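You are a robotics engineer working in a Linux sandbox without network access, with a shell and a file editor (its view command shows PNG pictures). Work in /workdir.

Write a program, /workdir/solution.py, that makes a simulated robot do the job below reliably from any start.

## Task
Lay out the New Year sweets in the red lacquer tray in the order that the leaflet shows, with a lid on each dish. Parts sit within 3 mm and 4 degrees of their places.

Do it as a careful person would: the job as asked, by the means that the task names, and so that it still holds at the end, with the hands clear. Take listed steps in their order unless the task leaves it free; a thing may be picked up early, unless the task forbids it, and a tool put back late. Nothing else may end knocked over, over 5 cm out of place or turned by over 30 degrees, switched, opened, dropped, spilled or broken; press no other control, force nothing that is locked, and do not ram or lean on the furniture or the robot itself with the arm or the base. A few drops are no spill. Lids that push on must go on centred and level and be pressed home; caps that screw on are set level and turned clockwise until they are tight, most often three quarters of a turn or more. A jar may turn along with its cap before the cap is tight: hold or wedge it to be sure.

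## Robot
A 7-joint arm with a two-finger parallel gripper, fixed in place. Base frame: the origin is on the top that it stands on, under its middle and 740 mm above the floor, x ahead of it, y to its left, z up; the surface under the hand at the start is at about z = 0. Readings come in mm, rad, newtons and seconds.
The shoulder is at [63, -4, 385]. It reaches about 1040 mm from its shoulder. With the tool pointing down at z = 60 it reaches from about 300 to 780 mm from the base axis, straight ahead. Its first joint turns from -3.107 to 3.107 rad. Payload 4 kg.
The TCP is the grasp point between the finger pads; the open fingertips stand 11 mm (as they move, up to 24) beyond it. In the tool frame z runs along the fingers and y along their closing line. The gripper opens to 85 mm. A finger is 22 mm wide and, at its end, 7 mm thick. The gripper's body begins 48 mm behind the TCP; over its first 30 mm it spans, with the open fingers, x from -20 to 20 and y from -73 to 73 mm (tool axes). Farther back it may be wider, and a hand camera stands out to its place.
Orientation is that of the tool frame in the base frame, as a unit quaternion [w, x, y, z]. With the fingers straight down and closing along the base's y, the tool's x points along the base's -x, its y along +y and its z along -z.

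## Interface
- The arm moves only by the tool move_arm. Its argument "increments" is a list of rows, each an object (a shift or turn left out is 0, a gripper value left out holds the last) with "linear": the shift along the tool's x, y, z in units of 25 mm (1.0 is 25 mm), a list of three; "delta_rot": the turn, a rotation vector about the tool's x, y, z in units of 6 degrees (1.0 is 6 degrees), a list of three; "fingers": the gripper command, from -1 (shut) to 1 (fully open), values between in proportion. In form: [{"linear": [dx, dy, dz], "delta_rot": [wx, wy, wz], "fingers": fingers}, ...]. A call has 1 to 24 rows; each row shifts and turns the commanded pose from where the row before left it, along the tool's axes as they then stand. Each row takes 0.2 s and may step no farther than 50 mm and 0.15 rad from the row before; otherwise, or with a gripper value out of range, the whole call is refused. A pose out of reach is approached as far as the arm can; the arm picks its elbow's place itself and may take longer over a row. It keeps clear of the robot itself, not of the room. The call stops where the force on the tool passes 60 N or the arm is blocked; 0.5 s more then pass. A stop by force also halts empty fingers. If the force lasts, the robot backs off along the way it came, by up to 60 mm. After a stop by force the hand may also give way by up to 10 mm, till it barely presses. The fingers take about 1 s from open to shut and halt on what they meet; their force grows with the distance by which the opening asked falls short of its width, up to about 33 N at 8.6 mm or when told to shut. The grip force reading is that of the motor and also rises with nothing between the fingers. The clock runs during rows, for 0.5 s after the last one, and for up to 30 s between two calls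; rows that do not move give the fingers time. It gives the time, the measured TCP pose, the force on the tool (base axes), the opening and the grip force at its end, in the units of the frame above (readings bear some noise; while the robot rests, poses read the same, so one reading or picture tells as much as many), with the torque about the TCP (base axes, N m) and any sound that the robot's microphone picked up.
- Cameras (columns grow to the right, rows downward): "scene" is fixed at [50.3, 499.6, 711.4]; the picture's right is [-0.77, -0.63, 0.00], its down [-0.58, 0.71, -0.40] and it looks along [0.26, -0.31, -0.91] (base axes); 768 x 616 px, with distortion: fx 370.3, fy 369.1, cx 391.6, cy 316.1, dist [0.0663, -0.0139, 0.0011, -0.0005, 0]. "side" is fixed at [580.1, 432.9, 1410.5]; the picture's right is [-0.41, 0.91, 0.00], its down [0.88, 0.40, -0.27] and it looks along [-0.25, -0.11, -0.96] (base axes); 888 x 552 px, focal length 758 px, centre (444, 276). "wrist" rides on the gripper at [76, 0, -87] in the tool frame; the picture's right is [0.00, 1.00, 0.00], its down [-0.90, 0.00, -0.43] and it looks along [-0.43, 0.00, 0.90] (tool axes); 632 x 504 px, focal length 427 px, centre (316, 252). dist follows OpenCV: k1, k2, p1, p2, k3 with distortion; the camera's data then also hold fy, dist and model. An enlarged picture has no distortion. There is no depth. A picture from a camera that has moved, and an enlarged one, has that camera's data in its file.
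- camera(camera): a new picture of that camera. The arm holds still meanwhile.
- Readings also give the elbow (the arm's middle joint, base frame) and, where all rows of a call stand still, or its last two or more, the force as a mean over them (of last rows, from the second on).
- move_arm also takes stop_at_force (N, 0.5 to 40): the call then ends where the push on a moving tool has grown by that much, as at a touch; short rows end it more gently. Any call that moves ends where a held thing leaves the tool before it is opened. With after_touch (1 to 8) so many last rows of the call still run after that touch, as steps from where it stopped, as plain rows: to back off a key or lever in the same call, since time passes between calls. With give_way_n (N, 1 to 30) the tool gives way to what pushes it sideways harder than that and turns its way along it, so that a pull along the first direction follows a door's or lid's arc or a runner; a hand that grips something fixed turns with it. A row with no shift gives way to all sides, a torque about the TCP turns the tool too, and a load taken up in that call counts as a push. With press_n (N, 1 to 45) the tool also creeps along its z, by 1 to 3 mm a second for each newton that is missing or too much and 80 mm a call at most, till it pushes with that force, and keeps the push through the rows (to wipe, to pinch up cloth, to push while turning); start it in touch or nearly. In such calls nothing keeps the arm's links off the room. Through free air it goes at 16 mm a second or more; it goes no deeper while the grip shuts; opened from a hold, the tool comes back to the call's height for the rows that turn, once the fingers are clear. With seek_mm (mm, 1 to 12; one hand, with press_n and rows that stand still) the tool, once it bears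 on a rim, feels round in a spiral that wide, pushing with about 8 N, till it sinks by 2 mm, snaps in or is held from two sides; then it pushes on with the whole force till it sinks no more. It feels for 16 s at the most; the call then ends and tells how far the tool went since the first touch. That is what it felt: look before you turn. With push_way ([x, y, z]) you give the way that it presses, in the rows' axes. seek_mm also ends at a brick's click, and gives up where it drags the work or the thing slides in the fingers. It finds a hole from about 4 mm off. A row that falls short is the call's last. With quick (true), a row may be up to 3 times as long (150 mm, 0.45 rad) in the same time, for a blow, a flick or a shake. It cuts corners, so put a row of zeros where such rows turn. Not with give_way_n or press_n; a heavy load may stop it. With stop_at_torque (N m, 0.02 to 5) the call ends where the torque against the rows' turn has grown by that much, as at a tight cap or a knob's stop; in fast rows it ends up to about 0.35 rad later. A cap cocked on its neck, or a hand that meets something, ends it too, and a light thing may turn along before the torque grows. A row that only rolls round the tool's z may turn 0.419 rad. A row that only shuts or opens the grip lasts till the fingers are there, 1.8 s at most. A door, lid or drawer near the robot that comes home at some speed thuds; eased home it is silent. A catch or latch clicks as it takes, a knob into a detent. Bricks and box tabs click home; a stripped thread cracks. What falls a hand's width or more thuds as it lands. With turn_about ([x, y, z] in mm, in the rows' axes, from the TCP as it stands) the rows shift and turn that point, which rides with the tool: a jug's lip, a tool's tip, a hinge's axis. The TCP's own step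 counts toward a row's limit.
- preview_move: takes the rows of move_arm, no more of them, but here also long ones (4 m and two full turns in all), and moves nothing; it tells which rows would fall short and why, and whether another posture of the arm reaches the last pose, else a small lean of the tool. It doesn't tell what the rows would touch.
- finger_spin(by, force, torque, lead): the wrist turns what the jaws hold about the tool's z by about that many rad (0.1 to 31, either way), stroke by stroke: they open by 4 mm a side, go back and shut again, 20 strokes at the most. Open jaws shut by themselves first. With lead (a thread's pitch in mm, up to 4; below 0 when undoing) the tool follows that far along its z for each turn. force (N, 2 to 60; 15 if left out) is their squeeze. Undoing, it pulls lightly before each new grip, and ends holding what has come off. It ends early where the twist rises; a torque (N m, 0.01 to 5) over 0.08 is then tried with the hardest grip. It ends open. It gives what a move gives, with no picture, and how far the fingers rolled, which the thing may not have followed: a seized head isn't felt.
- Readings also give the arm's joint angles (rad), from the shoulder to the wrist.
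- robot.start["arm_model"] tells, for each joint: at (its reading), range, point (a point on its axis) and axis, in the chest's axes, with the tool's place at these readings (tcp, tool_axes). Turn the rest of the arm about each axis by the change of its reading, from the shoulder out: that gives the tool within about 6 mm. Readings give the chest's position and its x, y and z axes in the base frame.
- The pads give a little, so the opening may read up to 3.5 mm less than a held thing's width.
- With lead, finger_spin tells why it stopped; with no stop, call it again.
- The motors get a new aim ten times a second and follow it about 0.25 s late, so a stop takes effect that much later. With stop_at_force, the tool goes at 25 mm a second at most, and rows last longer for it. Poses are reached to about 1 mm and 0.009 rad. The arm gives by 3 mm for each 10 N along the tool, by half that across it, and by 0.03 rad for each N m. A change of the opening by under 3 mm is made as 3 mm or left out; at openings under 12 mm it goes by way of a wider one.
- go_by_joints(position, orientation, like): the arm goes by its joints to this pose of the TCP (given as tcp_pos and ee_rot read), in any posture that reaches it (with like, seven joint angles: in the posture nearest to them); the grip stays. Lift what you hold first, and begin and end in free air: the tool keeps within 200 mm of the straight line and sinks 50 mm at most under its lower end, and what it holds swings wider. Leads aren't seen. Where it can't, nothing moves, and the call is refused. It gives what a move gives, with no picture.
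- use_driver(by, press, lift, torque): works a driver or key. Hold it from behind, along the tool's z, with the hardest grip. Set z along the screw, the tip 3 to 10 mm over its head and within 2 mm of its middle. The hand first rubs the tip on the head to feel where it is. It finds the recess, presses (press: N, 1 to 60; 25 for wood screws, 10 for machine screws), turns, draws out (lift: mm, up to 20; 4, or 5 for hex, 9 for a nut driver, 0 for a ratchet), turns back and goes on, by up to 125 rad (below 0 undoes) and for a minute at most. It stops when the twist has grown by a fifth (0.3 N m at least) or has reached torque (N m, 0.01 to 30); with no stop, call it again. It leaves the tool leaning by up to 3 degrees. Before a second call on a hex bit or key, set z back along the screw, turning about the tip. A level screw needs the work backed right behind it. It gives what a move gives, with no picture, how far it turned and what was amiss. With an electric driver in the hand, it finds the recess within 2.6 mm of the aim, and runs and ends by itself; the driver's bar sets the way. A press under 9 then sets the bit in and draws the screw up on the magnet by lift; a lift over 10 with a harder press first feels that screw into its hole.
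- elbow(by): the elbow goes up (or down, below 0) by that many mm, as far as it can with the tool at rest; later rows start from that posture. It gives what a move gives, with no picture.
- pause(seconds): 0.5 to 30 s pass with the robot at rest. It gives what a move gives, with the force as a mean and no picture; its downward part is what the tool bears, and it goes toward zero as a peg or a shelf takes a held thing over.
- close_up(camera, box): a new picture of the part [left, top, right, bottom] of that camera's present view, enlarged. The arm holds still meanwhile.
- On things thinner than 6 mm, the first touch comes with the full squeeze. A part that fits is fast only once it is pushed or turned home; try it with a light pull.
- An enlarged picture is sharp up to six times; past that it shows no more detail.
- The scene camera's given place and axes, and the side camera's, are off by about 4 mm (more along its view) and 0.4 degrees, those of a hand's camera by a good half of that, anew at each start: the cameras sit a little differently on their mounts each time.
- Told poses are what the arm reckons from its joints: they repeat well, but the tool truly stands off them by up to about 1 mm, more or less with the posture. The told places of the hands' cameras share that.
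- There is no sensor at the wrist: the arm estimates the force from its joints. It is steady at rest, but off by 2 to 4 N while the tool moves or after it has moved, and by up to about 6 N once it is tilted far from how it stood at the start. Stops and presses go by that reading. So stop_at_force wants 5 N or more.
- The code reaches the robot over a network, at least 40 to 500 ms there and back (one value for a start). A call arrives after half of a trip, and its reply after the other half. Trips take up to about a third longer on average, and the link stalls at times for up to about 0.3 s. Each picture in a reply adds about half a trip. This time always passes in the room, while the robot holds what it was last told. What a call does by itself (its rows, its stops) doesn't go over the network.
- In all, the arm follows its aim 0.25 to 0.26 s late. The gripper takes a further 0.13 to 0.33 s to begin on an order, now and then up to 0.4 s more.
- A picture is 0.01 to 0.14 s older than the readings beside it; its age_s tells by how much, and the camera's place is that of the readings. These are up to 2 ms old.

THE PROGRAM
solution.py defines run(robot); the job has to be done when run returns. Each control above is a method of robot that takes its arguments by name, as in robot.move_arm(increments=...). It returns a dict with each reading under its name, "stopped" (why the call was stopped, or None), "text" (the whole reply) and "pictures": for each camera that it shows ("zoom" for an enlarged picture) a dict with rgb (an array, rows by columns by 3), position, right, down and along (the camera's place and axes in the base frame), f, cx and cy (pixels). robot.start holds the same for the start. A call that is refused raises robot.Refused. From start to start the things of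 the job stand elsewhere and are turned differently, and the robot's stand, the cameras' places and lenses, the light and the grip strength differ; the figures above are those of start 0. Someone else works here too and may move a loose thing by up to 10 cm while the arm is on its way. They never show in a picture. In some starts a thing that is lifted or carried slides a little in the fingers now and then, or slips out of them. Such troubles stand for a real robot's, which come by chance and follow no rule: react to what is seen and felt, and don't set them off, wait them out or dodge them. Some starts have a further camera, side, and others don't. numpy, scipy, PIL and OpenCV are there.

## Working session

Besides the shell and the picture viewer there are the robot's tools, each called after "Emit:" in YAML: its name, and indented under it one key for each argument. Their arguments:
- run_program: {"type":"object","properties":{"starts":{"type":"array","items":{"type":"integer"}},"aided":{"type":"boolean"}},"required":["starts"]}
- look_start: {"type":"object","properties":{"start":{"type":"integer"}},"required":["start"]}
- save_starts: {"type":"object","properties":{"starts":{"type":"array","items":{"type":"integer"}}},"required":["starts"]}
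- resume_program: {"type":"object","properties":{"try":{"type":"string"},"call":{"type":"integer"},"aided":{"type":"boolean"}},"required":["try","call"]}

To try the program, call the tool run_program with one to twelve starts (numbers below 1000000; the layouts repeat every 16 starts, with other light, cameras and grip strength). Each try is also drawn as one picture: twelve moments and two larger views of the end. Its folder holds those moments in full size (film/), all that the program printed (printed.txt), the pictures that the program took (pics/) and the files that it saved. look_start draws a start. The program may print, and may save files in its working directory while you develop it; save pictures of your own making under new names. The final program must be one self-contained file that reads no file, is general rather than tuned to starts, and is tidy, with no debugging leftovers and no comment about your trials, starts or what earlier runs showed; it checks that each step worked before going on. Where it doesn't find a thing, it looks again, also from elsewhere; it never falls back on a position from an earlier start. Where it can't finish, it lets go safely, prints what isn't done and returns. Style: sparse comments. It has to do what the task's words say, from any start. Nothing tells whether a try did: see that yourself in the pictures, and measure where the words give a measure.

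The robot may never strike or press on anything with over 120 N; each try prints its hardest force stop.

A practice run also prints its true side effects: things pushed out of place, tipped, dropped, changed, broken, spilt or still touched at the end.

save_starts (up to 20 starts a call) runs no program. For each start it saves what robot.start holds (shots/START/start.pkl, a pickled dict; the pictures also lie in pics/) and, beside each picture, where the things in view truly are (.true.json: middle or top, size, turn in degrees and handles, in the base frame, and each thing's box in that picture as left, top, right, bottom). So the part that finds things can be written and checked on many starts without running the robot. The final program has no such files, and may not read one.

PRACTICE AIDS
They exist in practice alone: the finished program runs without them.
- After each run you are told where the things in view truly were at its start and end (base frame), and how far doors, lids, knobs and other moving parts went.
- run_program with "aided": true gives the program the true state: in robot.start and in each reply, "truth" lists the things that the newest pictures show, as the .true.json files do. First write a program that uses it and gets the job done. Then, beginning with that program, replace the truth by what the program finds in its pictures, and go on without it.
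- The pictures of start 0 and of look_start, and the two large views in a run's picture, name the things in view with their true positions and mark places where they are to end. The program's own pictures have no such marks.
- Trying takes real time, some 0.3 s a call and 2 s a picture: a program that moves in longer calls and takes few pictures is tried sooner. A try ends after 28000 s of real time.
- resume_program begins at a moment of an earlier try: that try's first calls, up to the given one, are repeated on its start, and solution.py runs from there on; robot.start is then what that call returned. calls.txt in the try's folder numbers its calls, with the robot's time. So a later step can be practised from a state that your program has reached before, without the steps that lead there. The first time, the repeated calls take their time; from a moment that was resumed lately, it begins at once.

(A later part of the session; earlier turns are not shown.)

Emit:
run_program:
  starts: [312,313,314,315,316,317,318,319]

```text
start 312: the program ran to its end; ended at 661 s after 356 calls; force stops 0; side effects: none; picture: runs/029_start312/film.png
truly, at the start (base frame, mm): red lacquer tray middle [287.0, 264.0, 10.0], turned -98.0 degrees; white sweet dish middle [262.0, 693.0, 24.0], turned -21.0 degrees; clear petal lid middle [392.0, 62.0, 20.0], turned 41.0 degrees; orange sweet dish middle [389.0, 657.0, 25.0], turned -100.0 degrees; clear petal lid middle [369.0, -47.0, 20.0], turned -86.0 degrees; green sweet dish middle [257.0, 558.0, 25.0], turned -92.0 degrees; clear petal lid middle [375.0, -135.0, 20.0], turned -86.0 degrees; yellow sweet dish middle [355.0, 461.0, 25.0], turned -113.0 degrees; clear petal lid middle [229.0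, 32.0, 20.0], turned -86.0 degrees; blue sweet dish middle [391.0, 554.0, 25.0], turned -92.0 degrees; clear petal lid middle [235.0, -107.0, 20.0], turned -13.0 degrees; gold lotus seed cup middle [183.0, 442.0, 37.0], turned -47.0 degrees; dish lid board middle [302.0, -51.0, 4.0], turned -86.0 degrees; sweet tray leaflet middle [574.0, 435.0, 133.0], turned -90.0 degrees
truly, at the end (base frame, mm): red lacquer tray middle [287.0, 264.0, 10.0], turned -98.0 degrees; white sweet dish middle [225.0, 272.0, 27.0], turned 172.0 degrees; clear petal lid middle [225.0, 271.0, 50.0], turned 172.0 degrees; orange sweet dish middle [259.0, 206.0, 27.0], turned -116.0 degrees; clear petal lid middle [332.0, 218.0, 50.0], turned -45.0 degrees; green sweet dish middle [332.0, 219.0, 27.0], turned -45.0 degrees; clear petal lid middle [343.0, 293.0, 50.0], turned 28.0 degrees; yellow sweet dish middle [343.0, 292.0, 27.0], turned 27.0 degrees; clear petal lid middle [259.0, 206.0, 50.0], turned -116.0 degrees; blue sweet dish middle [276.0, 325.0, 27.0], turned 100.0 degrees; clear petal lid middle [276.0, 325.0, 50.0], turned 100.0 degrees; gold lotus seed cup middle [287.0, 263.0, 41.0], turned -85.0 degrees; sweet dish board middle [324.0, 556.0, 4.0], turned -92.0 degrees; sweet tray leaflet middle [574.0, 435.0, 133.0], turned -90.0 degrees; dish lid board middle [302.0, -51.0, 4.0], turned -86.0 degrees
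Trying again: the yellow dish slipped out of the fingers
All is in place.

start 313: the program ran to its end; ended at 557 s after 326 calls; force stops 0; side effects: none; picture: runs/029_start313/film.png
truly, at the start (base frame, mm): red lacquer tray middle [319.0, 207.0, 10.0], turned -88.0 degrees; white sweet dish middle [286.0, 622.0, 25.0], turned 3.0 degrees; clear petal lid middle [393.0, 7.0, 20.0], turned -23.0 degrees; orange sweet dish middle [391.0, 591.0, 25.0], turned -91.0 degrees; clear petal lid middle [389.0, -112.0, 20.0], turned -90.0 degrees; green sweet dish middle [255.0, 506.0, 25.0], turned -91.0 degrees; clear petal lid middle [389.0, -200.0, 20.0], turned -90.0 degrees; yellow sweet dish middle [387.0, 415.0, 25.0], turned -91.0 degrees; clear petal lid middle [207.0, -11.0, 20.0], turned 176.0 degrees; blue sweet dish middle [389.0, 503.0, 25.0], turned -91.0 degrees; clear petal lid middle [263.0, -155.0, 20.0], turned -161.0 degrees; gold lotus seed cup middle [266.0, 387.0, 39.0], turned -67.0 degrees; sweet dish board middle [322.0, 505.0, 4.0], turned -91.0 degrees
truly, at the end (base frame, mm): red lacquer tray middle [319.0, 207.0, 10.0], turned -88.0 degrees; white sweet dish middle [257.0, 206.0, 27.0], turned -178.0 degrees; clear petal lid middle [369.0, 248.0, 50.0], turned 38.0 degrees; orange sweet dish middle [302.0, 148.0, 27.0], turned -106.0 degrees; clear petal lid middle [298.0, 269.0, 50.0], turned 110.0 degrees; green sweet dish middle [371.0, 173.0, 27.0], turned -34.0 degrees; clear petal lid middle [372.0, 173.0, 50.0], turned -35.0 degrees; yellow sweet dish middle [369.0, 247.0, 27.0], turned 38.0 degrees; clear petal lid middle [256.0, 207.0, 50.0], turned -178.0 degrees; blue sweet dish middle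 [298.0, 268.0, 27.0], turned 110.0 degrees; clear petal lid middle [302.0, 149.0, 50.0], turned -107.0 degrees; gold lotus seed cup middle [319.0, 208.0, 41.0], turned -95.0 degrees; sweet tray leaflet middle [575.0, 370.0, 133.0], turned -90.0 degrees; sweet dish board middle [322.0, 505.0, 4.0], turned -91.0 degrees; dish lid board middle [322.0, -112.0, 4.0], turned -90.0 degrees
All is in place.

start 314: the program ran to its end; ended at 570 s after 343 calls; force stops 0; side effects: none; picture: runs/029_start314/film.png
truly, at the start (base frame, mm): red lacquer tray middle [328.0, -127.0, 10.0], turned -142.0 degrees; white sweet dish middle [552.0, 287.0, 22.0], turned -154.0 degrees; clear petal lid middle [212.0, -289.0, 20.0], turned -37.0 degrees; orange sweet dish middle [690.0, 85.0, 25.0], turned 130.0 degrees; clear petal lid middle [136.0, -367.0, 20.0], turned 51.0 degrees; green sweet dish middle [499.0, 138.0, 25.0], turned -135.0 degrees; clear petal lid middle [98.0, -452.0, 20.0], turned -135.0 degrees; yellow sweet dish middle [501.0, -30.0, 25.0], turned 36.0 degrees; clear petal lid middle [128.0, -233.0, 20.0], turned -135.0 degrees; blue sweet dish middle [593.0, 43.0, 25.0], turned -135.0 degrees; clear petal lid middle [45.0, -281.0, 20.0], turned -125.0 degrees; gold lotus seed cup middle [436.0, 76.0, 39.0], turned -135.0 degrees; sweet dish board middle [546.0, 91.0, 4.0], turned -135.0 degrees; sweet tray leaflet middle [633.0, -180.0, 133.0], turned -135.0 degrees
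truly, at the end (base frame, mm): red lacquer tray middle [329.0, -127.0, 10.0], turned -142.0 degrees; white sweet dish middle [290.0, -78.0, 27.0], turned 128.0 degrees; clear petal lid middle [363.0, -75.0, 50.0], turned 56.0 degrees; orange sweet dish middle [269.0, -148.0, 27.0], turned -160.0 degrees; clear petal lid middle [330.0, -190.0, 50.0], turned -88.0 degrees; green sweet dish middle [331.0, -190.0, 27.0], turned -88.0 degrees; clear petal lid middle [290.0, -78.0, 50.0], turned 128.0 degrees; yellow sweet dish middle [388.0, -145.0, 27.0], turned -16.0 degrees; clear petal lid middle [269.0, -148.0, 50.0], turned -160.0 degrees; blue sweet dish middle [363.0, -75.0, 27.0], turned 56.0 degrees; clear petal lid middle [388.0, -145.0, 50.0], turned -16.0 degrees; gold lotus seed cup middle [328.0, -128.0, 41.0], turned -172.0 degrees; sweet tray leaflet middle [633.0, -180.0, 133.0], turned -135.0 degrees; sweet dish board middle [546.0, 90.0, 4.0], turned -135.0 degrees; dish lid board middle [113.0, -342.0, 4.0], turned -135.0 degrees
All is in place.

start 315: the program ran to its end; ended at 684 s after 361 calls; force stops 0; side effects: none; picture: runs/029_start315/film.png
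truly, at the start (base frame, mm): red lacquer tray middle [284.0, 190.0, 10.0], turned 60.0 degrees; white sweet dish middle [279.0, 639.0, 24.0], turned 5.0 degrees; clear petal lid middle [389.0, -24.0, 20.0], turned -90.0 degrees; orange sweet dish middle [389.0, 588.0, 25.0], turned -90.0 degrees; clear petal lid middle [389.0, -112.0, 20.0], turned -90.0 degrees; green sweet dish middle [266.0, 527.0, 25.0], turned -93.0 degrees; clear petal lid middle [389.0, -200.0, 20.0], turned -90.0 degrees; yellow sweet dish middle [408.0, 377.0, 25.0], turned 82.0 degrees; clear petal lid middle [245.0, -14.0, 20.0], turned 105.0 degrees; blue sweet dish middle [389.0, 500.0, 25.0], turned -90.0 degrees; clear petal lid middle [232.0, -110.0, 20.0], turned -96.0 degrees; gold lotus seed cup middle [287.0, 407.0, 39.0], turned -173.0 degrees; sweet tray leaflet middle [575.0, 367.0, 133.0], turned -90.0 degrees; sweet dish board middle [322.0, 500.0, 4.0], turned -90.0 degrees
truly, at the end (base frame, mm): red lacquer tray middle [284.0, 190.0, 10.0], turned 60.0 degrees; white sweet dish middle [221.0, 185.0, 27.0], turned -174.0 degrees; clear petal lid middle [331.0, 234.0, 50.0], turned 42.0 degrees; orange sweet dish middle [271.0, 129.0, 27.0], turned -102.0 degrees; clear petal lid middle [337.0, 159.0, 50.0], turned -31.0 degrees; green sweet dish middle [338.0, 159.0, 27.0], turned -31.0 degrees; clear petal lid middle [271.0, 129.0, 50.0], turned -103.0 degrees; yellow sweet dish middle [331.0, 233.0, 27.0], turned 42.0 degrees; clear petal lid middle [220.0, 186.0, 50.0], turned -174.0 degrees; blue sweet dish middle [258.0, 249.0, 27.0], turned 114.0 degrees; clear petal lid middle [258.0, 249.0, 50.0], turned 115.0 degrees; gold lotus seed cup middle [283.0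, 191.0, 41.0], turned 164.0 degrees; sweet tray leaflet middle [575.0, 367.0, 133.0], turned -90.0 degrees; sweet dish board middle [322.0, 500.0, 4.0], turned -90.0 degrees; dish lid board middle [322.0, -112.0, 4.0], turned -90.0 degrees
Trying again: the lid slipped out of the fingers
All is in place.

start 316: the program ran to its end; ended at 30 s after 37 calls; force stops 0; side effects: none; picture: runs/029_start316/film.png
truly, at the start (base frame, mm): red lacquer tray middle [326.0, 281.0, 10.0], turned 80.0 degrees; white sweet dish middle [226.0, 665.0, 25.0], turned 139.0 degrees; clear petal lid middle [445.0, 36.0, 20.0], turned 126.0 degrees; orange sweet dish middle [402.0, 643.0, 25.0], turned -93.0 degrees; clear petal lid middle [389.0, -62.0, 20.0], turned -90.0 degrees; green sweet dish middle [264.0, 562.0, 25.0], turned -93.0 degrees; clear petal lid middle [389.0, -150.0, 20.0], turned -90.0 degrees; yellow sweet dish middle [393.0, 467.0, 25.0], turned -93.0 degrees; clear petal lid middle [274.0, 52.0, 20.0], turned -10.0 degrees; blue sweet dish middle [397.0, 555.0, 25.0], turned -93.0 degrees; clear petal lid middle [272.0, -105.0, 20.0], turned 145.0 degrees; gold lotus seed cup middle [224.0, 478.0, 39.0], turned -37.0 degrees; sweet dish board middle [331.0, 558.0, 4.0], turned -93.0 degrees
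truly, at the end (base frame, mm): red lacquer tray middle [326.0, 281.0, 10.0], turned 80.0 degrees; white sweet dish middle [226.0, 665.0, 25.0], turned 139.0 degrees; clear petal lid middle [445.0, 36.0, 20.0], turned 126.0 degrees; orange sweet dish middle [402.0, 643.0, 25.0], turned -93.0 degrees; clear petal lid middle [389.0, -62.0, 20.0], turned -90.0 degrees; green sweet dish middle [264.0, 562.0, 25.0], turned -93.0 degrees; clear petal lid middle [389.0, -150.0, 20.0], turned -90.0 degrees; yellow sweet dish middle [393.0, 467.0, 25.0], turned -93.0 degrees; clear petal lid middle [274.0, 52.0, 20.0], turned -10.0 degrees; blue sweet dish middle [397.0, 555.0, 25.0], turned -93.0 degrees; clear petal lid middle [272.0, -105.0, 20.0], turned 145.0 degrees; gold lotus seed cup middle [224.0, 478.0, 39.0], turned -37.0 degrees; sweet dish board middle [331.0, 558.0, 4.0], turned -93.0 degrees
Trying again: stopped in row 2: the arm was blocked (arm near the robot's body); the commanded pose is now the measured one
Trying again: stopped in row 1: the arm was blocked (arm near the robot's body); the commanded pose is now the measured one
Trying again: stopped in row 1: the arm was blocked (arm near the robot's body); the commanded pose is now the measured one
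Trying again: stopped in row 1: the arm was blocked (arm near the robot's body); the commanded pose is now the measured one
Trying again: stopped in row 1: the arm was blocked (arm near the robot's body); the commanded pose is now the measured one
Trying again: stopped in row 1: the arm was blocked (arm near the robot's body); the commanded pose is now the measured one
Not done: white dish, orange dish, green dish, yellow dish, blue dish, cup, lid on white dish, lid on orange dish, lid on green dish, lid on yellow dish, lid on blue dish

start 317: the program ran to its end; ended at 563 s after 324 calls; force stops 0; side effects: none; picture: runs/029_start317/film.png
truly, at the start (base frame, mm): red lacquer tray middle [288.0, 230.0, 10.0], turned -107.0 degrees; white sweet dish middle [206.0, 653.0, 25.0], turned -174.0 degrees; clear petal lid middle [389.0, 26.0, 20.0], turned -90.0 degrees; orange sweet dish middle [378.0, 665.0, 25.0], turned 172.0 degrees; clear petal lid middle [374.0, -65.0, 20.0], turned 72.0 degrees; green sweet dish middle [245.0, 542.0, 25.0], turned -91.0 degrees; clear petal lid middle [389.0, -150.0, 20.0], turned -90.0 degrees; yellow sweet dish middle [358.0, 428.0, 25.0], turned 147.0 degrees; clear petal lid middle [255.0, 26.0, 20.0], turned -90.0 degrees; blue sweet dish middle [379.0, 539.0, 25.0], turned -91.0 degrees; clear petal lid middle [204.0, -122.0, 20.0], turned -175.0 degrees; gold lotus seed cup middle [207.0, 429.0, 39.0], turned -14.0 degrees; sweet tray leaflet middle [557.0, 463.0, 133.0], turned -90.0 degrees
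truly, at the end (base frame, mm): red lacquer tray middle [288.0, 230.0, 10.0], turned -107.0 degrees; white sweet dish middle [228.0, 248.0, 27.0], turned 163.0 degrees; clear petal lid middle [327.0, 180.0, 50.0], turned -53.0 degrees; orange sweet dish middle [252.0, 178.0, 27.0], turned -125.0 degrees; clear petal lid middle [228.0, 248.0, 50.0], turned 163.0 degrees; green sweet dish middle [327.0, 179.0, 27.0], turned -53.0 degrees; clear petal lid middle [286.0, 293.0, 50.0], turned 91.0 degrees; yellow sweet dish middle [347.0, 250.0, 27.0], turned 19.0 degrees; clear petal lid middle [348.0, 250.0, 50.0], turned 19.0 degrees; blue sweet dish middle [286.0, 293.0, 27.0], turned 92.0 degrees; clear petal lid middle [253.0, 177.0, 50.0], turned -125.0 degrees; gold lotus seed cup middle [288.0, 229.0, 41.0], turned -47.0 degrees; dish lid board middle [322.0, -62.0, 4.0], turned -90.0 degrees; sweet dish board middle [312.0, 541.0, 4.0], turned -91.0 degrees; sweet tray leaflet middle [557.0, 463.0, 133.0], turned -90.0 degrees
All is in place.

start 318: the program ran to its end; ended at 715 s after 373 calls; force stops 0; side effects: none; picture: runs/029_start318/film.png
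truly, at the start (base frame, mm): red lacquer tray middle [339.0, -119.0, 10.0], turned -117.0 degrees; white sweet dish middle [539.0, 219.0, 25.0], turned -159.0 degrees; clear petal lid middle [240.0, -315.0, 20.0], turned 172.0 degrees; orange sweet dish middle [649.0, 134.0, 25.0], turned 39.0 degrees; clear petal lid middle [161.0, -390.0, 20.0], turned -135.0 degrees; green sweet dish middle [482.0, 142.0, 25.0], turned -138.0 degrees; clear petal lid middle [98.0, -452.0, 20.0], turned -135.0 degrees; yellow sweet dish middle [505.0, -17.0, 25.0], turned -138.0 degrees; clear petal lid middle [128.0, -233.0, 20.0], turned -135.0 degrees; blue sweet dish middle [571.0, 42.0, 25.0], turned -138.0 degrees; clear petal lid middle [10.0, -339.0, 20.0], turned -124.0 degrees; gold lotus seed cup middle [399.0, 85.0, 39.0], turned -116.0 degrees; sweet dish board middle [527.0, 92.0, 4.0], turned -138.0 degrees; sweet tray leaflet middle [698.0, -118.0, 133.0], turned -135.0 degrees
truly, at the end (base frame, mm): red lacquer tray middle [339.0, -119.0, 10.0], turned -117.0 degrees; white sweet dish middle [283.0, -90.0, 27.0], turned 153.0 degrees; clear petal lid middle [399.0, -108.0, 50.0], turned 9.0 degrees; orange sweet dish middle [293.0, -162.0, 27.0], turned -135.0 degrees; clear petal lid middle [293.0, -161.0, 50.0], turned -135.0 degrees; green sweet dish middle [367.0, -173.0, 27.0], turned -63.0 degrees; clear petal lid middle [282.0, -89.0, 50.0], turned 153.0 degrees; yellow sweet dish middle [400.0, -108.0, 27.0], turned 9.0 degrees; clear petal lid middle [348.0, -55.0, 50.0], turned 81.0 degrees; blue sweet dish middle [348.0, -55.0, 27.0], turned 81.0 degrees; clear petal lid middle [368.0, -173.0, 50.0], turned -63.0 degrees; gold lotus seed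 cup middle [338.0, -118.0, 41.0], turned -157.0 degrees; sweet dish board middle [527.0, 92.0, 4.0], turned -138.0 degrees; sweet tray leaflet middle [698.0, -118.0, 133.0], turned -135.0 degrees; dish lid board middle [113.0, -342.0, 4.0], turned -135.0 degrees
All is in place.

start 319: the program ran to its end; ended at 833 s after 385 calls; force stops 0; side effects: none; picture: runs/029_start319/film.png
truly, at the start (base frame, mm): red lacquer tray middle [238.0, 218.0, 10.0], turned -2.0 degrees; white sweet dish middle [171.0, 603.0, 25.0], turned -128.0 degrees; clear petal lid middle [383.0, 24.0, 20.0], turned 60.0 degrees; orange sweet dish middle [341.0, 612.0, 25.0], turned -123.0 degrees; clear petal lid middle [311.0, -93.0, 20.0], turned -96.0 degrees; green sweet dish middle [236.0, 474.0, 25.0], turned 176.0 degrees; clear petal lid middle [285.0, -184.0, 20.0], turned 90.0 degrees; yellow sweet dish middle [378.0, 404.0, 25.0], turned -3.0 degrees; clear petal lid middle [194.0, -4.0, 20.0], turned -91.0 degrees; blue sweet dish middle [348.0, 506.0, 25.0], turned -91.0 degrees; clear petal lid middle [193.0, -92.0, 20.0], turned -91.0 degrees; gold lotus seed cup middle [142.0, 424.0, 37.0], turned -170.0 degrees; sweet dish board middle [281.0, 507.0, 4.0], turned -91.0 degrees; sweet tray leaflet middle [525.0, 370.0, 133.0], turned -90.0 degrees
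truly, at the end (base frame, mm): red lacquer tray middle [238.0, 218.0, 10.0], turned -2.0 degrees; white sweet dish middle [177.0, 200.0, 27.0], turned -164.0 degrees; clear petal lid middle [177.0, 200.0, 50.0], turned -164.0 degrees; orange sweet dish middle [235.0, 155.0, 27.0], turned -92.0 degrees; clear petal lid middle [203.0, 269.0, 50.0], turned 125.0 degrees; green sweet dish middle [297.0, 195.0, 27.0], turned -20.0 degrees; clear petal lid middle [296.0, 194.0, 50.0], turned -20.0 degrees; yellow sweet dish middle [276.0, 266.0, 27.0], turned 53.0 degrees; clear petal lid middle [235.0, 154.0, 50.0], turned -92.0 degrees; blue sweet dish middle [202.0, 269.0, 27.0], turned 124.0 degrees; clear petal lid middle [277.0, 266.0, 50.0], turned 53.0 degrees; gold lotus seed cup middle [238.0, 217.0, 41.0], turned 147.0 degrees; sweet tray leaflet middle [525.0, 370.0, 133.0], turned -90.0 degrees; sweet dish board middle [281.0, 507.0, 4.0], turned -91.0 degrees; dish lid board middle [259.0, -93.0, 4.0], turned -91.0 degrees
Trying again: the white dish slipped out of the fingers
Trying again: the lid slipped out of the fingers
All is in place.
```

View /workdir/runs/029_start316/film.png

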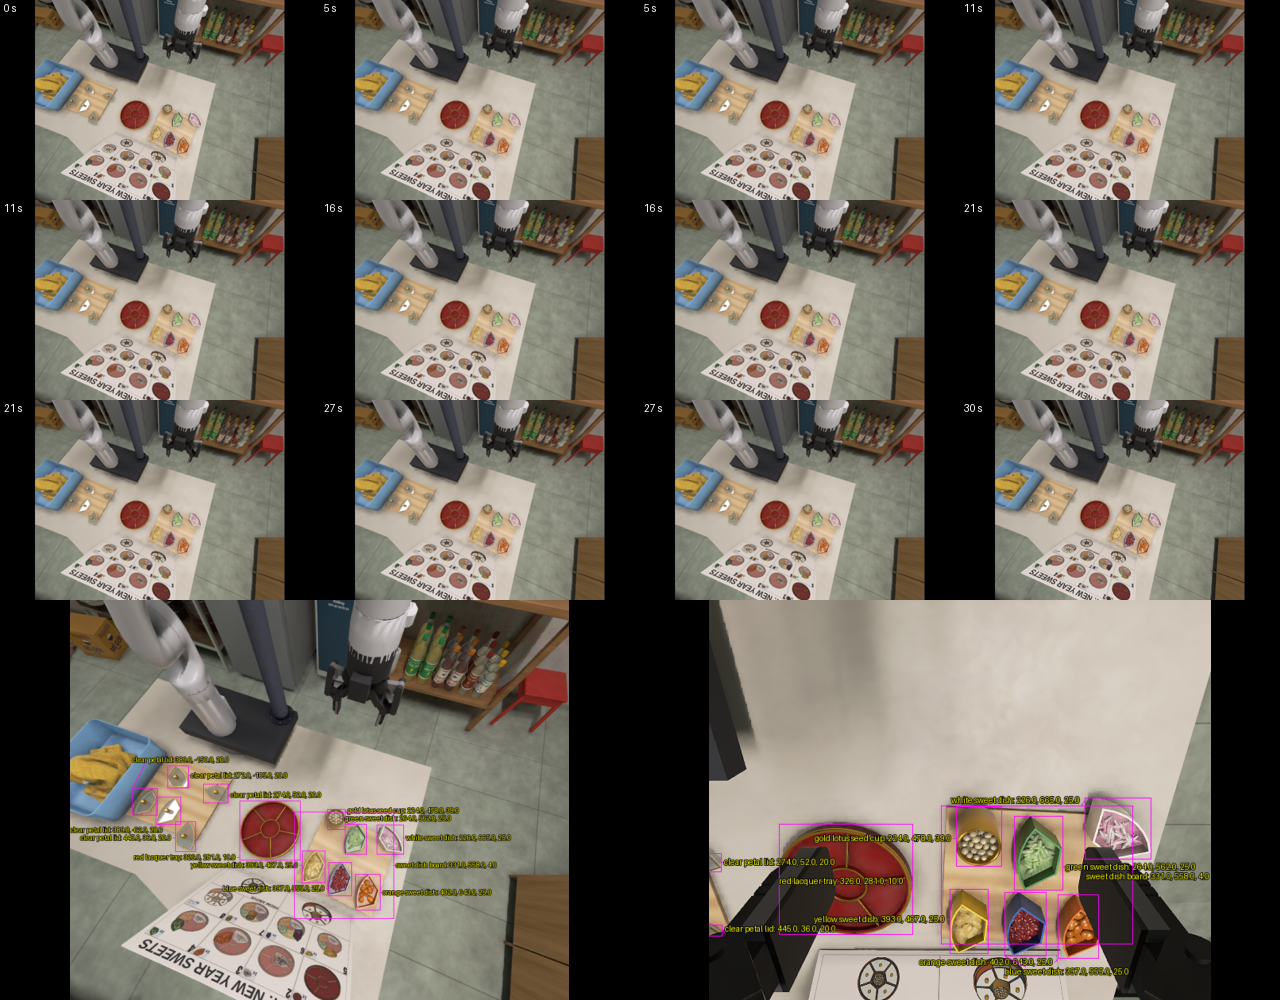

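```bash
cd /workdir && cat runs/029_start316/calls.txt | tr '\n' '|'; ls runs/029_start316/pics; cat runs/029_start316/pics/*wrist.json
```

```text
1 0.8 s move_arm|2 1.6 s move_arm|3 2.4 s move_arm|4 3.2 s move_arm|5 4.3 s move_arm|6 5.2 s move_arm|7 6.0 s move_arm|8 6.7 s move_arm|9 7.5 s move_arm|10 8.4 s move_arm|11 9.3 s move_arm|12 10.2 s move_arm|13 11.0 s move_arm|14 11.7 s move_arm|15 12.5 s move_arm|16 13.3 s move_arm|17 14.2 s move_arm|18 15.2 s move_arm|19 16.0 s move_arm|20 16.7 s move_arm|21 17.5 s move_arm|22 18.3 s move_arm|23 19.0 s move_arm|24 19.7 s move_arm|25 20.5 s move_arm|26 21.2 s move_arm|27 22.0 s move_arm|28 22.8 s move_arm|29 23.6 s move_arm|30 24.3 s move_arm|31 25.1 s move_arm|32 25.8 s move_arm|33 26.6 s move_arm|34 27.4 s move_arm|35 28.2 s move_arm|36 29.0 s move_arm|37 30.0 s move_arm|000_scene.json
000_scene.png
000_side.json
000_side.png
000_wrist.json
000_wrist.png
{"position": [-15.4, 455.6, 419.1], "right": [0.001, 1.0, -0.0024], "down": [0.903, 0.0001, 0.4298], "along": [0.4298, -0.0026, -0.903], "f": 426.6, "cx": 316.0, "cy": 252.0, "age_s": 0.111}
```

Emit:
save_starts:
  starts: [316]

```text
shots/316: start.pkl, pics/000_scene.true.json, pics/000_wrist.true.json, pics/000_side.true.json
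```

```bash
cd /workdir && ls && ls src dev && wc -l src/* && cat src/d_arm.py
```

```text
dev
pics
runs
shots
solution.py
src
start0
dev:
a1.py
ba.pkl
build.sh
cases.pkl
chaos.py
chaos2.py
chaos3.py
chaos4.py
chaos5.py
col.pkl
collect.py
exlib.py
exp1.py
exp2.py
exp3.py
f1.py
f2.py
f3.py
f4.py
f5.py
fits.pkl
fromtruth.py
hints.pkl
hook.py
lids.pkl
m0.png
m1.png
m2.png
m3.png
mont.py
moved.py
names.py
p1.py
p2.py
p3.py
pm.py
probe.py
replay.py
rl.py
s1.py
s2.py
s3.py
s4.py
s5.py
s6.py
s7.py
s8.py
s9.py
shapefit.py
src_v1
src_v2
src_v3
src_v4
src_v5
t1.py
t2.py
t3.py
t4.py
t5.py
truth.py
u1.py
u2.py
u3.py
v.png
v2.png
vlib.py
w.png
w1.py
w10.py
w2.py
w3.py
w4.py
w5.py
w6.py
w7.py
w8.py
w9.py
wb.pkl
x1.py
x2.py
x3.py

src:
a_geom.py
b_shapes.py
c2_find.py
c_vision.py
d_arm.py
e_plan.py
f_job.py
  103 src/a_geom.py
  138 src/b_shapes.py
  205 src/c2_find.py
  306 src/c_vision.py
  163 src/d_arm.py
  111 src/e_plan.py
  555 src/f_job.py
 1581 total


# ---------------------------------------------------------------- the arm

SHOULDER = np.array([60.0, 0.0, 385.0])
UPPER_ARM, FOREARM, WRIST_BACK = 420.0, 314.0, 309.5
NEAREST, FARTHEST = 251.0, 729.0
LOOK_DOWN = 0.445
FELL_SHORT = "the arm fell short"


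def tool_pose(pos, psi, lean=0.0):
    """Fingers down with the camera's side towards psi + pi; a positive lean lifts the camera's side."""
    return frame(pos) @ spin(psi) @ frame(turn=(0, lean, 0)) @ DOWN


def wrist(T):
    return T[:3, 3] - WRIST_BACK * T[:3, 2] - SHOULDER


def split(T):
    """A tool pose's turn about the vertical, and its lean after that turn as a rotation vector."""
    upright = T @ DOWN
    psi = yaw(upright)
    return psi, rotvec(spin(-psi) @ upright)


def roll(T):
    """Roughly the last joint's angle at this pose."""
    return wrap(yaw(T @ DOWN) - bearing(wrist(T)) + np.pi)


def reach_limits(height):
    """Least and greatest level distance of the wrist from the shoulder; the upper arm always leans forward."""
    def across(radius, dz):
        return np.sqrt(max(radius ** 2 - dz ** 2, 0))
    return max(across(NEAREST, height), 95 + across(FOREARM, 408 - height)), across(FARTHEST, height)


def reach_margin(T):
    w = wrist(T)
    least, most = reach_limits(w[2])
    return min(np.hypot(*w[:2]) - least, most - np.hypot(*w[:2]))


def wrist_bend(T):
    """The angle between the tool and the forearm; where it vanishes, the wrist's joints drift."""
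    w = wrist(T)
    span = np.linalg.norm(w)
    slope = np.arcsin(w[2] / span) - np.arccos(np.clip((FOREARM ** 2 + span ** 2 - UPPER_ARM ** 2) / (2 * FOREARM * span), -1, 1))
    return np.arccos(np.clip((np.cos(slope) * heading(bearing(w)) + np.sin(slope) * UP) @ T[:3, 2], -1, 1))


def within_reach(T):
    """T, shifted level as far as the arm's range needs."""
    w = wrist(T)
    level = np.hypot(*w[:2])
    return frame(heading(bearing(w)) * (np.clip(level, *reach_limits(w[2])) - level)) @ T


class Arm:
    def __init__(self, robot):
        self.robot = robot
        self.reply = robot.start
        self.aim = self.pose
        self.opening = 85.0

    @property
    def pose(self):
        w, x, y, z = self.reply["ee_rot"]
        return frame(self.reply["tcp_pos"], Rotation.from_quat([x, y, z, w]).as_rotvec())

    @property
    def width(self):
        return self.reply["width"]

    def follow(self, poses, **options):
        """Runs through the poses, one a row. Returns why it stopped early, or None."""
        for first in range(0, len(poses), 24):
            rows, at = [], self.aim
            for T in poses[first:first + 24]:
                step = inv(at) @ T
                rows.append({"linear": (step[:3, 3] / 25).tolist(),
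                             "delta_rot": (rotvec(step) / np.radians(6)).tolist(),
                             "fingers": self.opening / 42.5 - 1})
                at = T
            self.reply = self.robot.move_arm(increments=rows, **options)
            # The joints stop a little off their aim; the next move makes up for most of that.
            miss = offset(at, self.pose)
            self.aim = stepped(at, miss * [0.8, 0.8, 0.8, 0.4, 0.4, 0.4])
            short = np.linalg.norm(miss[:3]) > 8 or np.linalg.norm(miss[3:]) > 0.06
            if self.reply["stopped"] or short:
                self.aim = self.pose
                return self.reply["stopped"] or FELL_SHORT
        return None

    def path(self, start, goal, bulge=None):
        """Poses on a straight way, or on an arc round the shoulder that swerves by bulge and suits the last joint."""
        (psi0, lean0), (psi1, lean1) = split(start), split(goal)
        joint = self.reply["joint angles"][6]
        now = joint + wrap(roll(start) - joint)
        swing = bearing(wrist(goal)) - bearing(wrist(start))
        turn = wrap(psi1 - psi0)
        if bulge is not None and abs(now + turn - swing) > np.pi + 0.15:
            turn -= 2 * np.pi * np.sign(now + turn - swing)

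        def at(s):
            pos = start[:3, 3] + s * (goal[:3, 3] - start[:3, 3])
            if bulge is not None:
                a, b = start[:3, 3] - SHOULDER, goal[:3, 3] - SHOULDER
                radius = (1 - s) * np.hypot(*a[:2]) + s * np.hypot(*b[:2])
                aside = bulge * np.sqrt(4 * s * (1 - s)) * heading(bearing(b - a) + np.pi / 2)
                pos[:2] = (SHOULDER + radius * heading((1 - s) * bearing(a) + s * bearing(b)) + aside)[:2]
            return frame(pos) @ spin(psi0 + s * turn) @ frame(turn=lean0 + s * (lean1 - lean0)) @ DOWN
        return [within_reach(at(s)) for s in np.linspace(0, 1, 41)[1:]]

    def glide(self, poses, speed, **options):
        """Runs along a dense chain of poses at up to speed mm a row, starting and ending gently."""
        poses = [self.aim] + list(poses)
        steps = np.array([offset(a, b) for a, b in zip(poses, poses[1:])])
        cost = np.maximum(np.linalg.norm(steps[:, :3], axis=1) / speed, np.linalg.norm(steps[:, 3:], axis=1) / 0.14)
        total = np.r_[0, np.cumsum(cost + 1e-9)]
        pace = np.ones(int(total[-1]) + 2)
        pace[[0, -1]] = 0.5
        rows = []
        for s in np.cumsum(pace) / pace.sum() * total[-1]:
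            k = min(np.searchsorted(total, s) - 1, len(steps) - 1)
            rows.append(stepped(poses[k], steps[k] * (s - total[k]) / (total[k + 1] - total[k])))
        return self.follow(rows, **options)

    def move(self, goal, speed=40.0, **options):
        return self.glide(self.path(self.aim, goal), speed, **options)

    @property
    def twist(self):
        """How far the arm's joints are turned out of its upright plane."""
        return max(abs(self.reply["joint angles"][k]) for k in (2, 4))

    def lift_elbow(self):
        if self.twist > (0.4 if abs(self.reply["joint angles"][6]) < 2.5 else 1.3):
            with suppress(self.robot.Refused):
                self.reply = self.robot.elbow(by=300)

    def untangle(self):
        """Brings a twisted arm back to its usual posture, high up and well away from the robot."""
        self.lift_elbow()
        if self.twist <= 1.3:
            return
        self.move(within_reach(raised(self.aim, max(0, 380 - self.aim[2, 3]))))
        here = np.clip(bearing(self.pose[:3, 3] - SHOULDER), -1.2, 0.8)
        for way, radius, rise in product((here, here - 0.3), (430, 510), (0, 50)):
            T = tool_pose(SHOULDER + radius * heading(way) + rise * UP, way + np.pi)
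            x, y, z, w = Rotation.from_matrix(T[:3, :3]).as_quat()
            with suppress(self.robot.Refused):
                self.reply = self.robot.go_by_joints(position=T[:3, 3].tolist(), orientation=[w, x, y, z],
                                                     like=[way, 0.3, 0, 1.6, 0, 1.2, 0])
            if self.twist <= 1.3:
                break
        self.aim = self.pose

    def grip(self, opening):
        self.opening = float(np.clip(opening, 0, 85))
        self.follow([self.aim])
```

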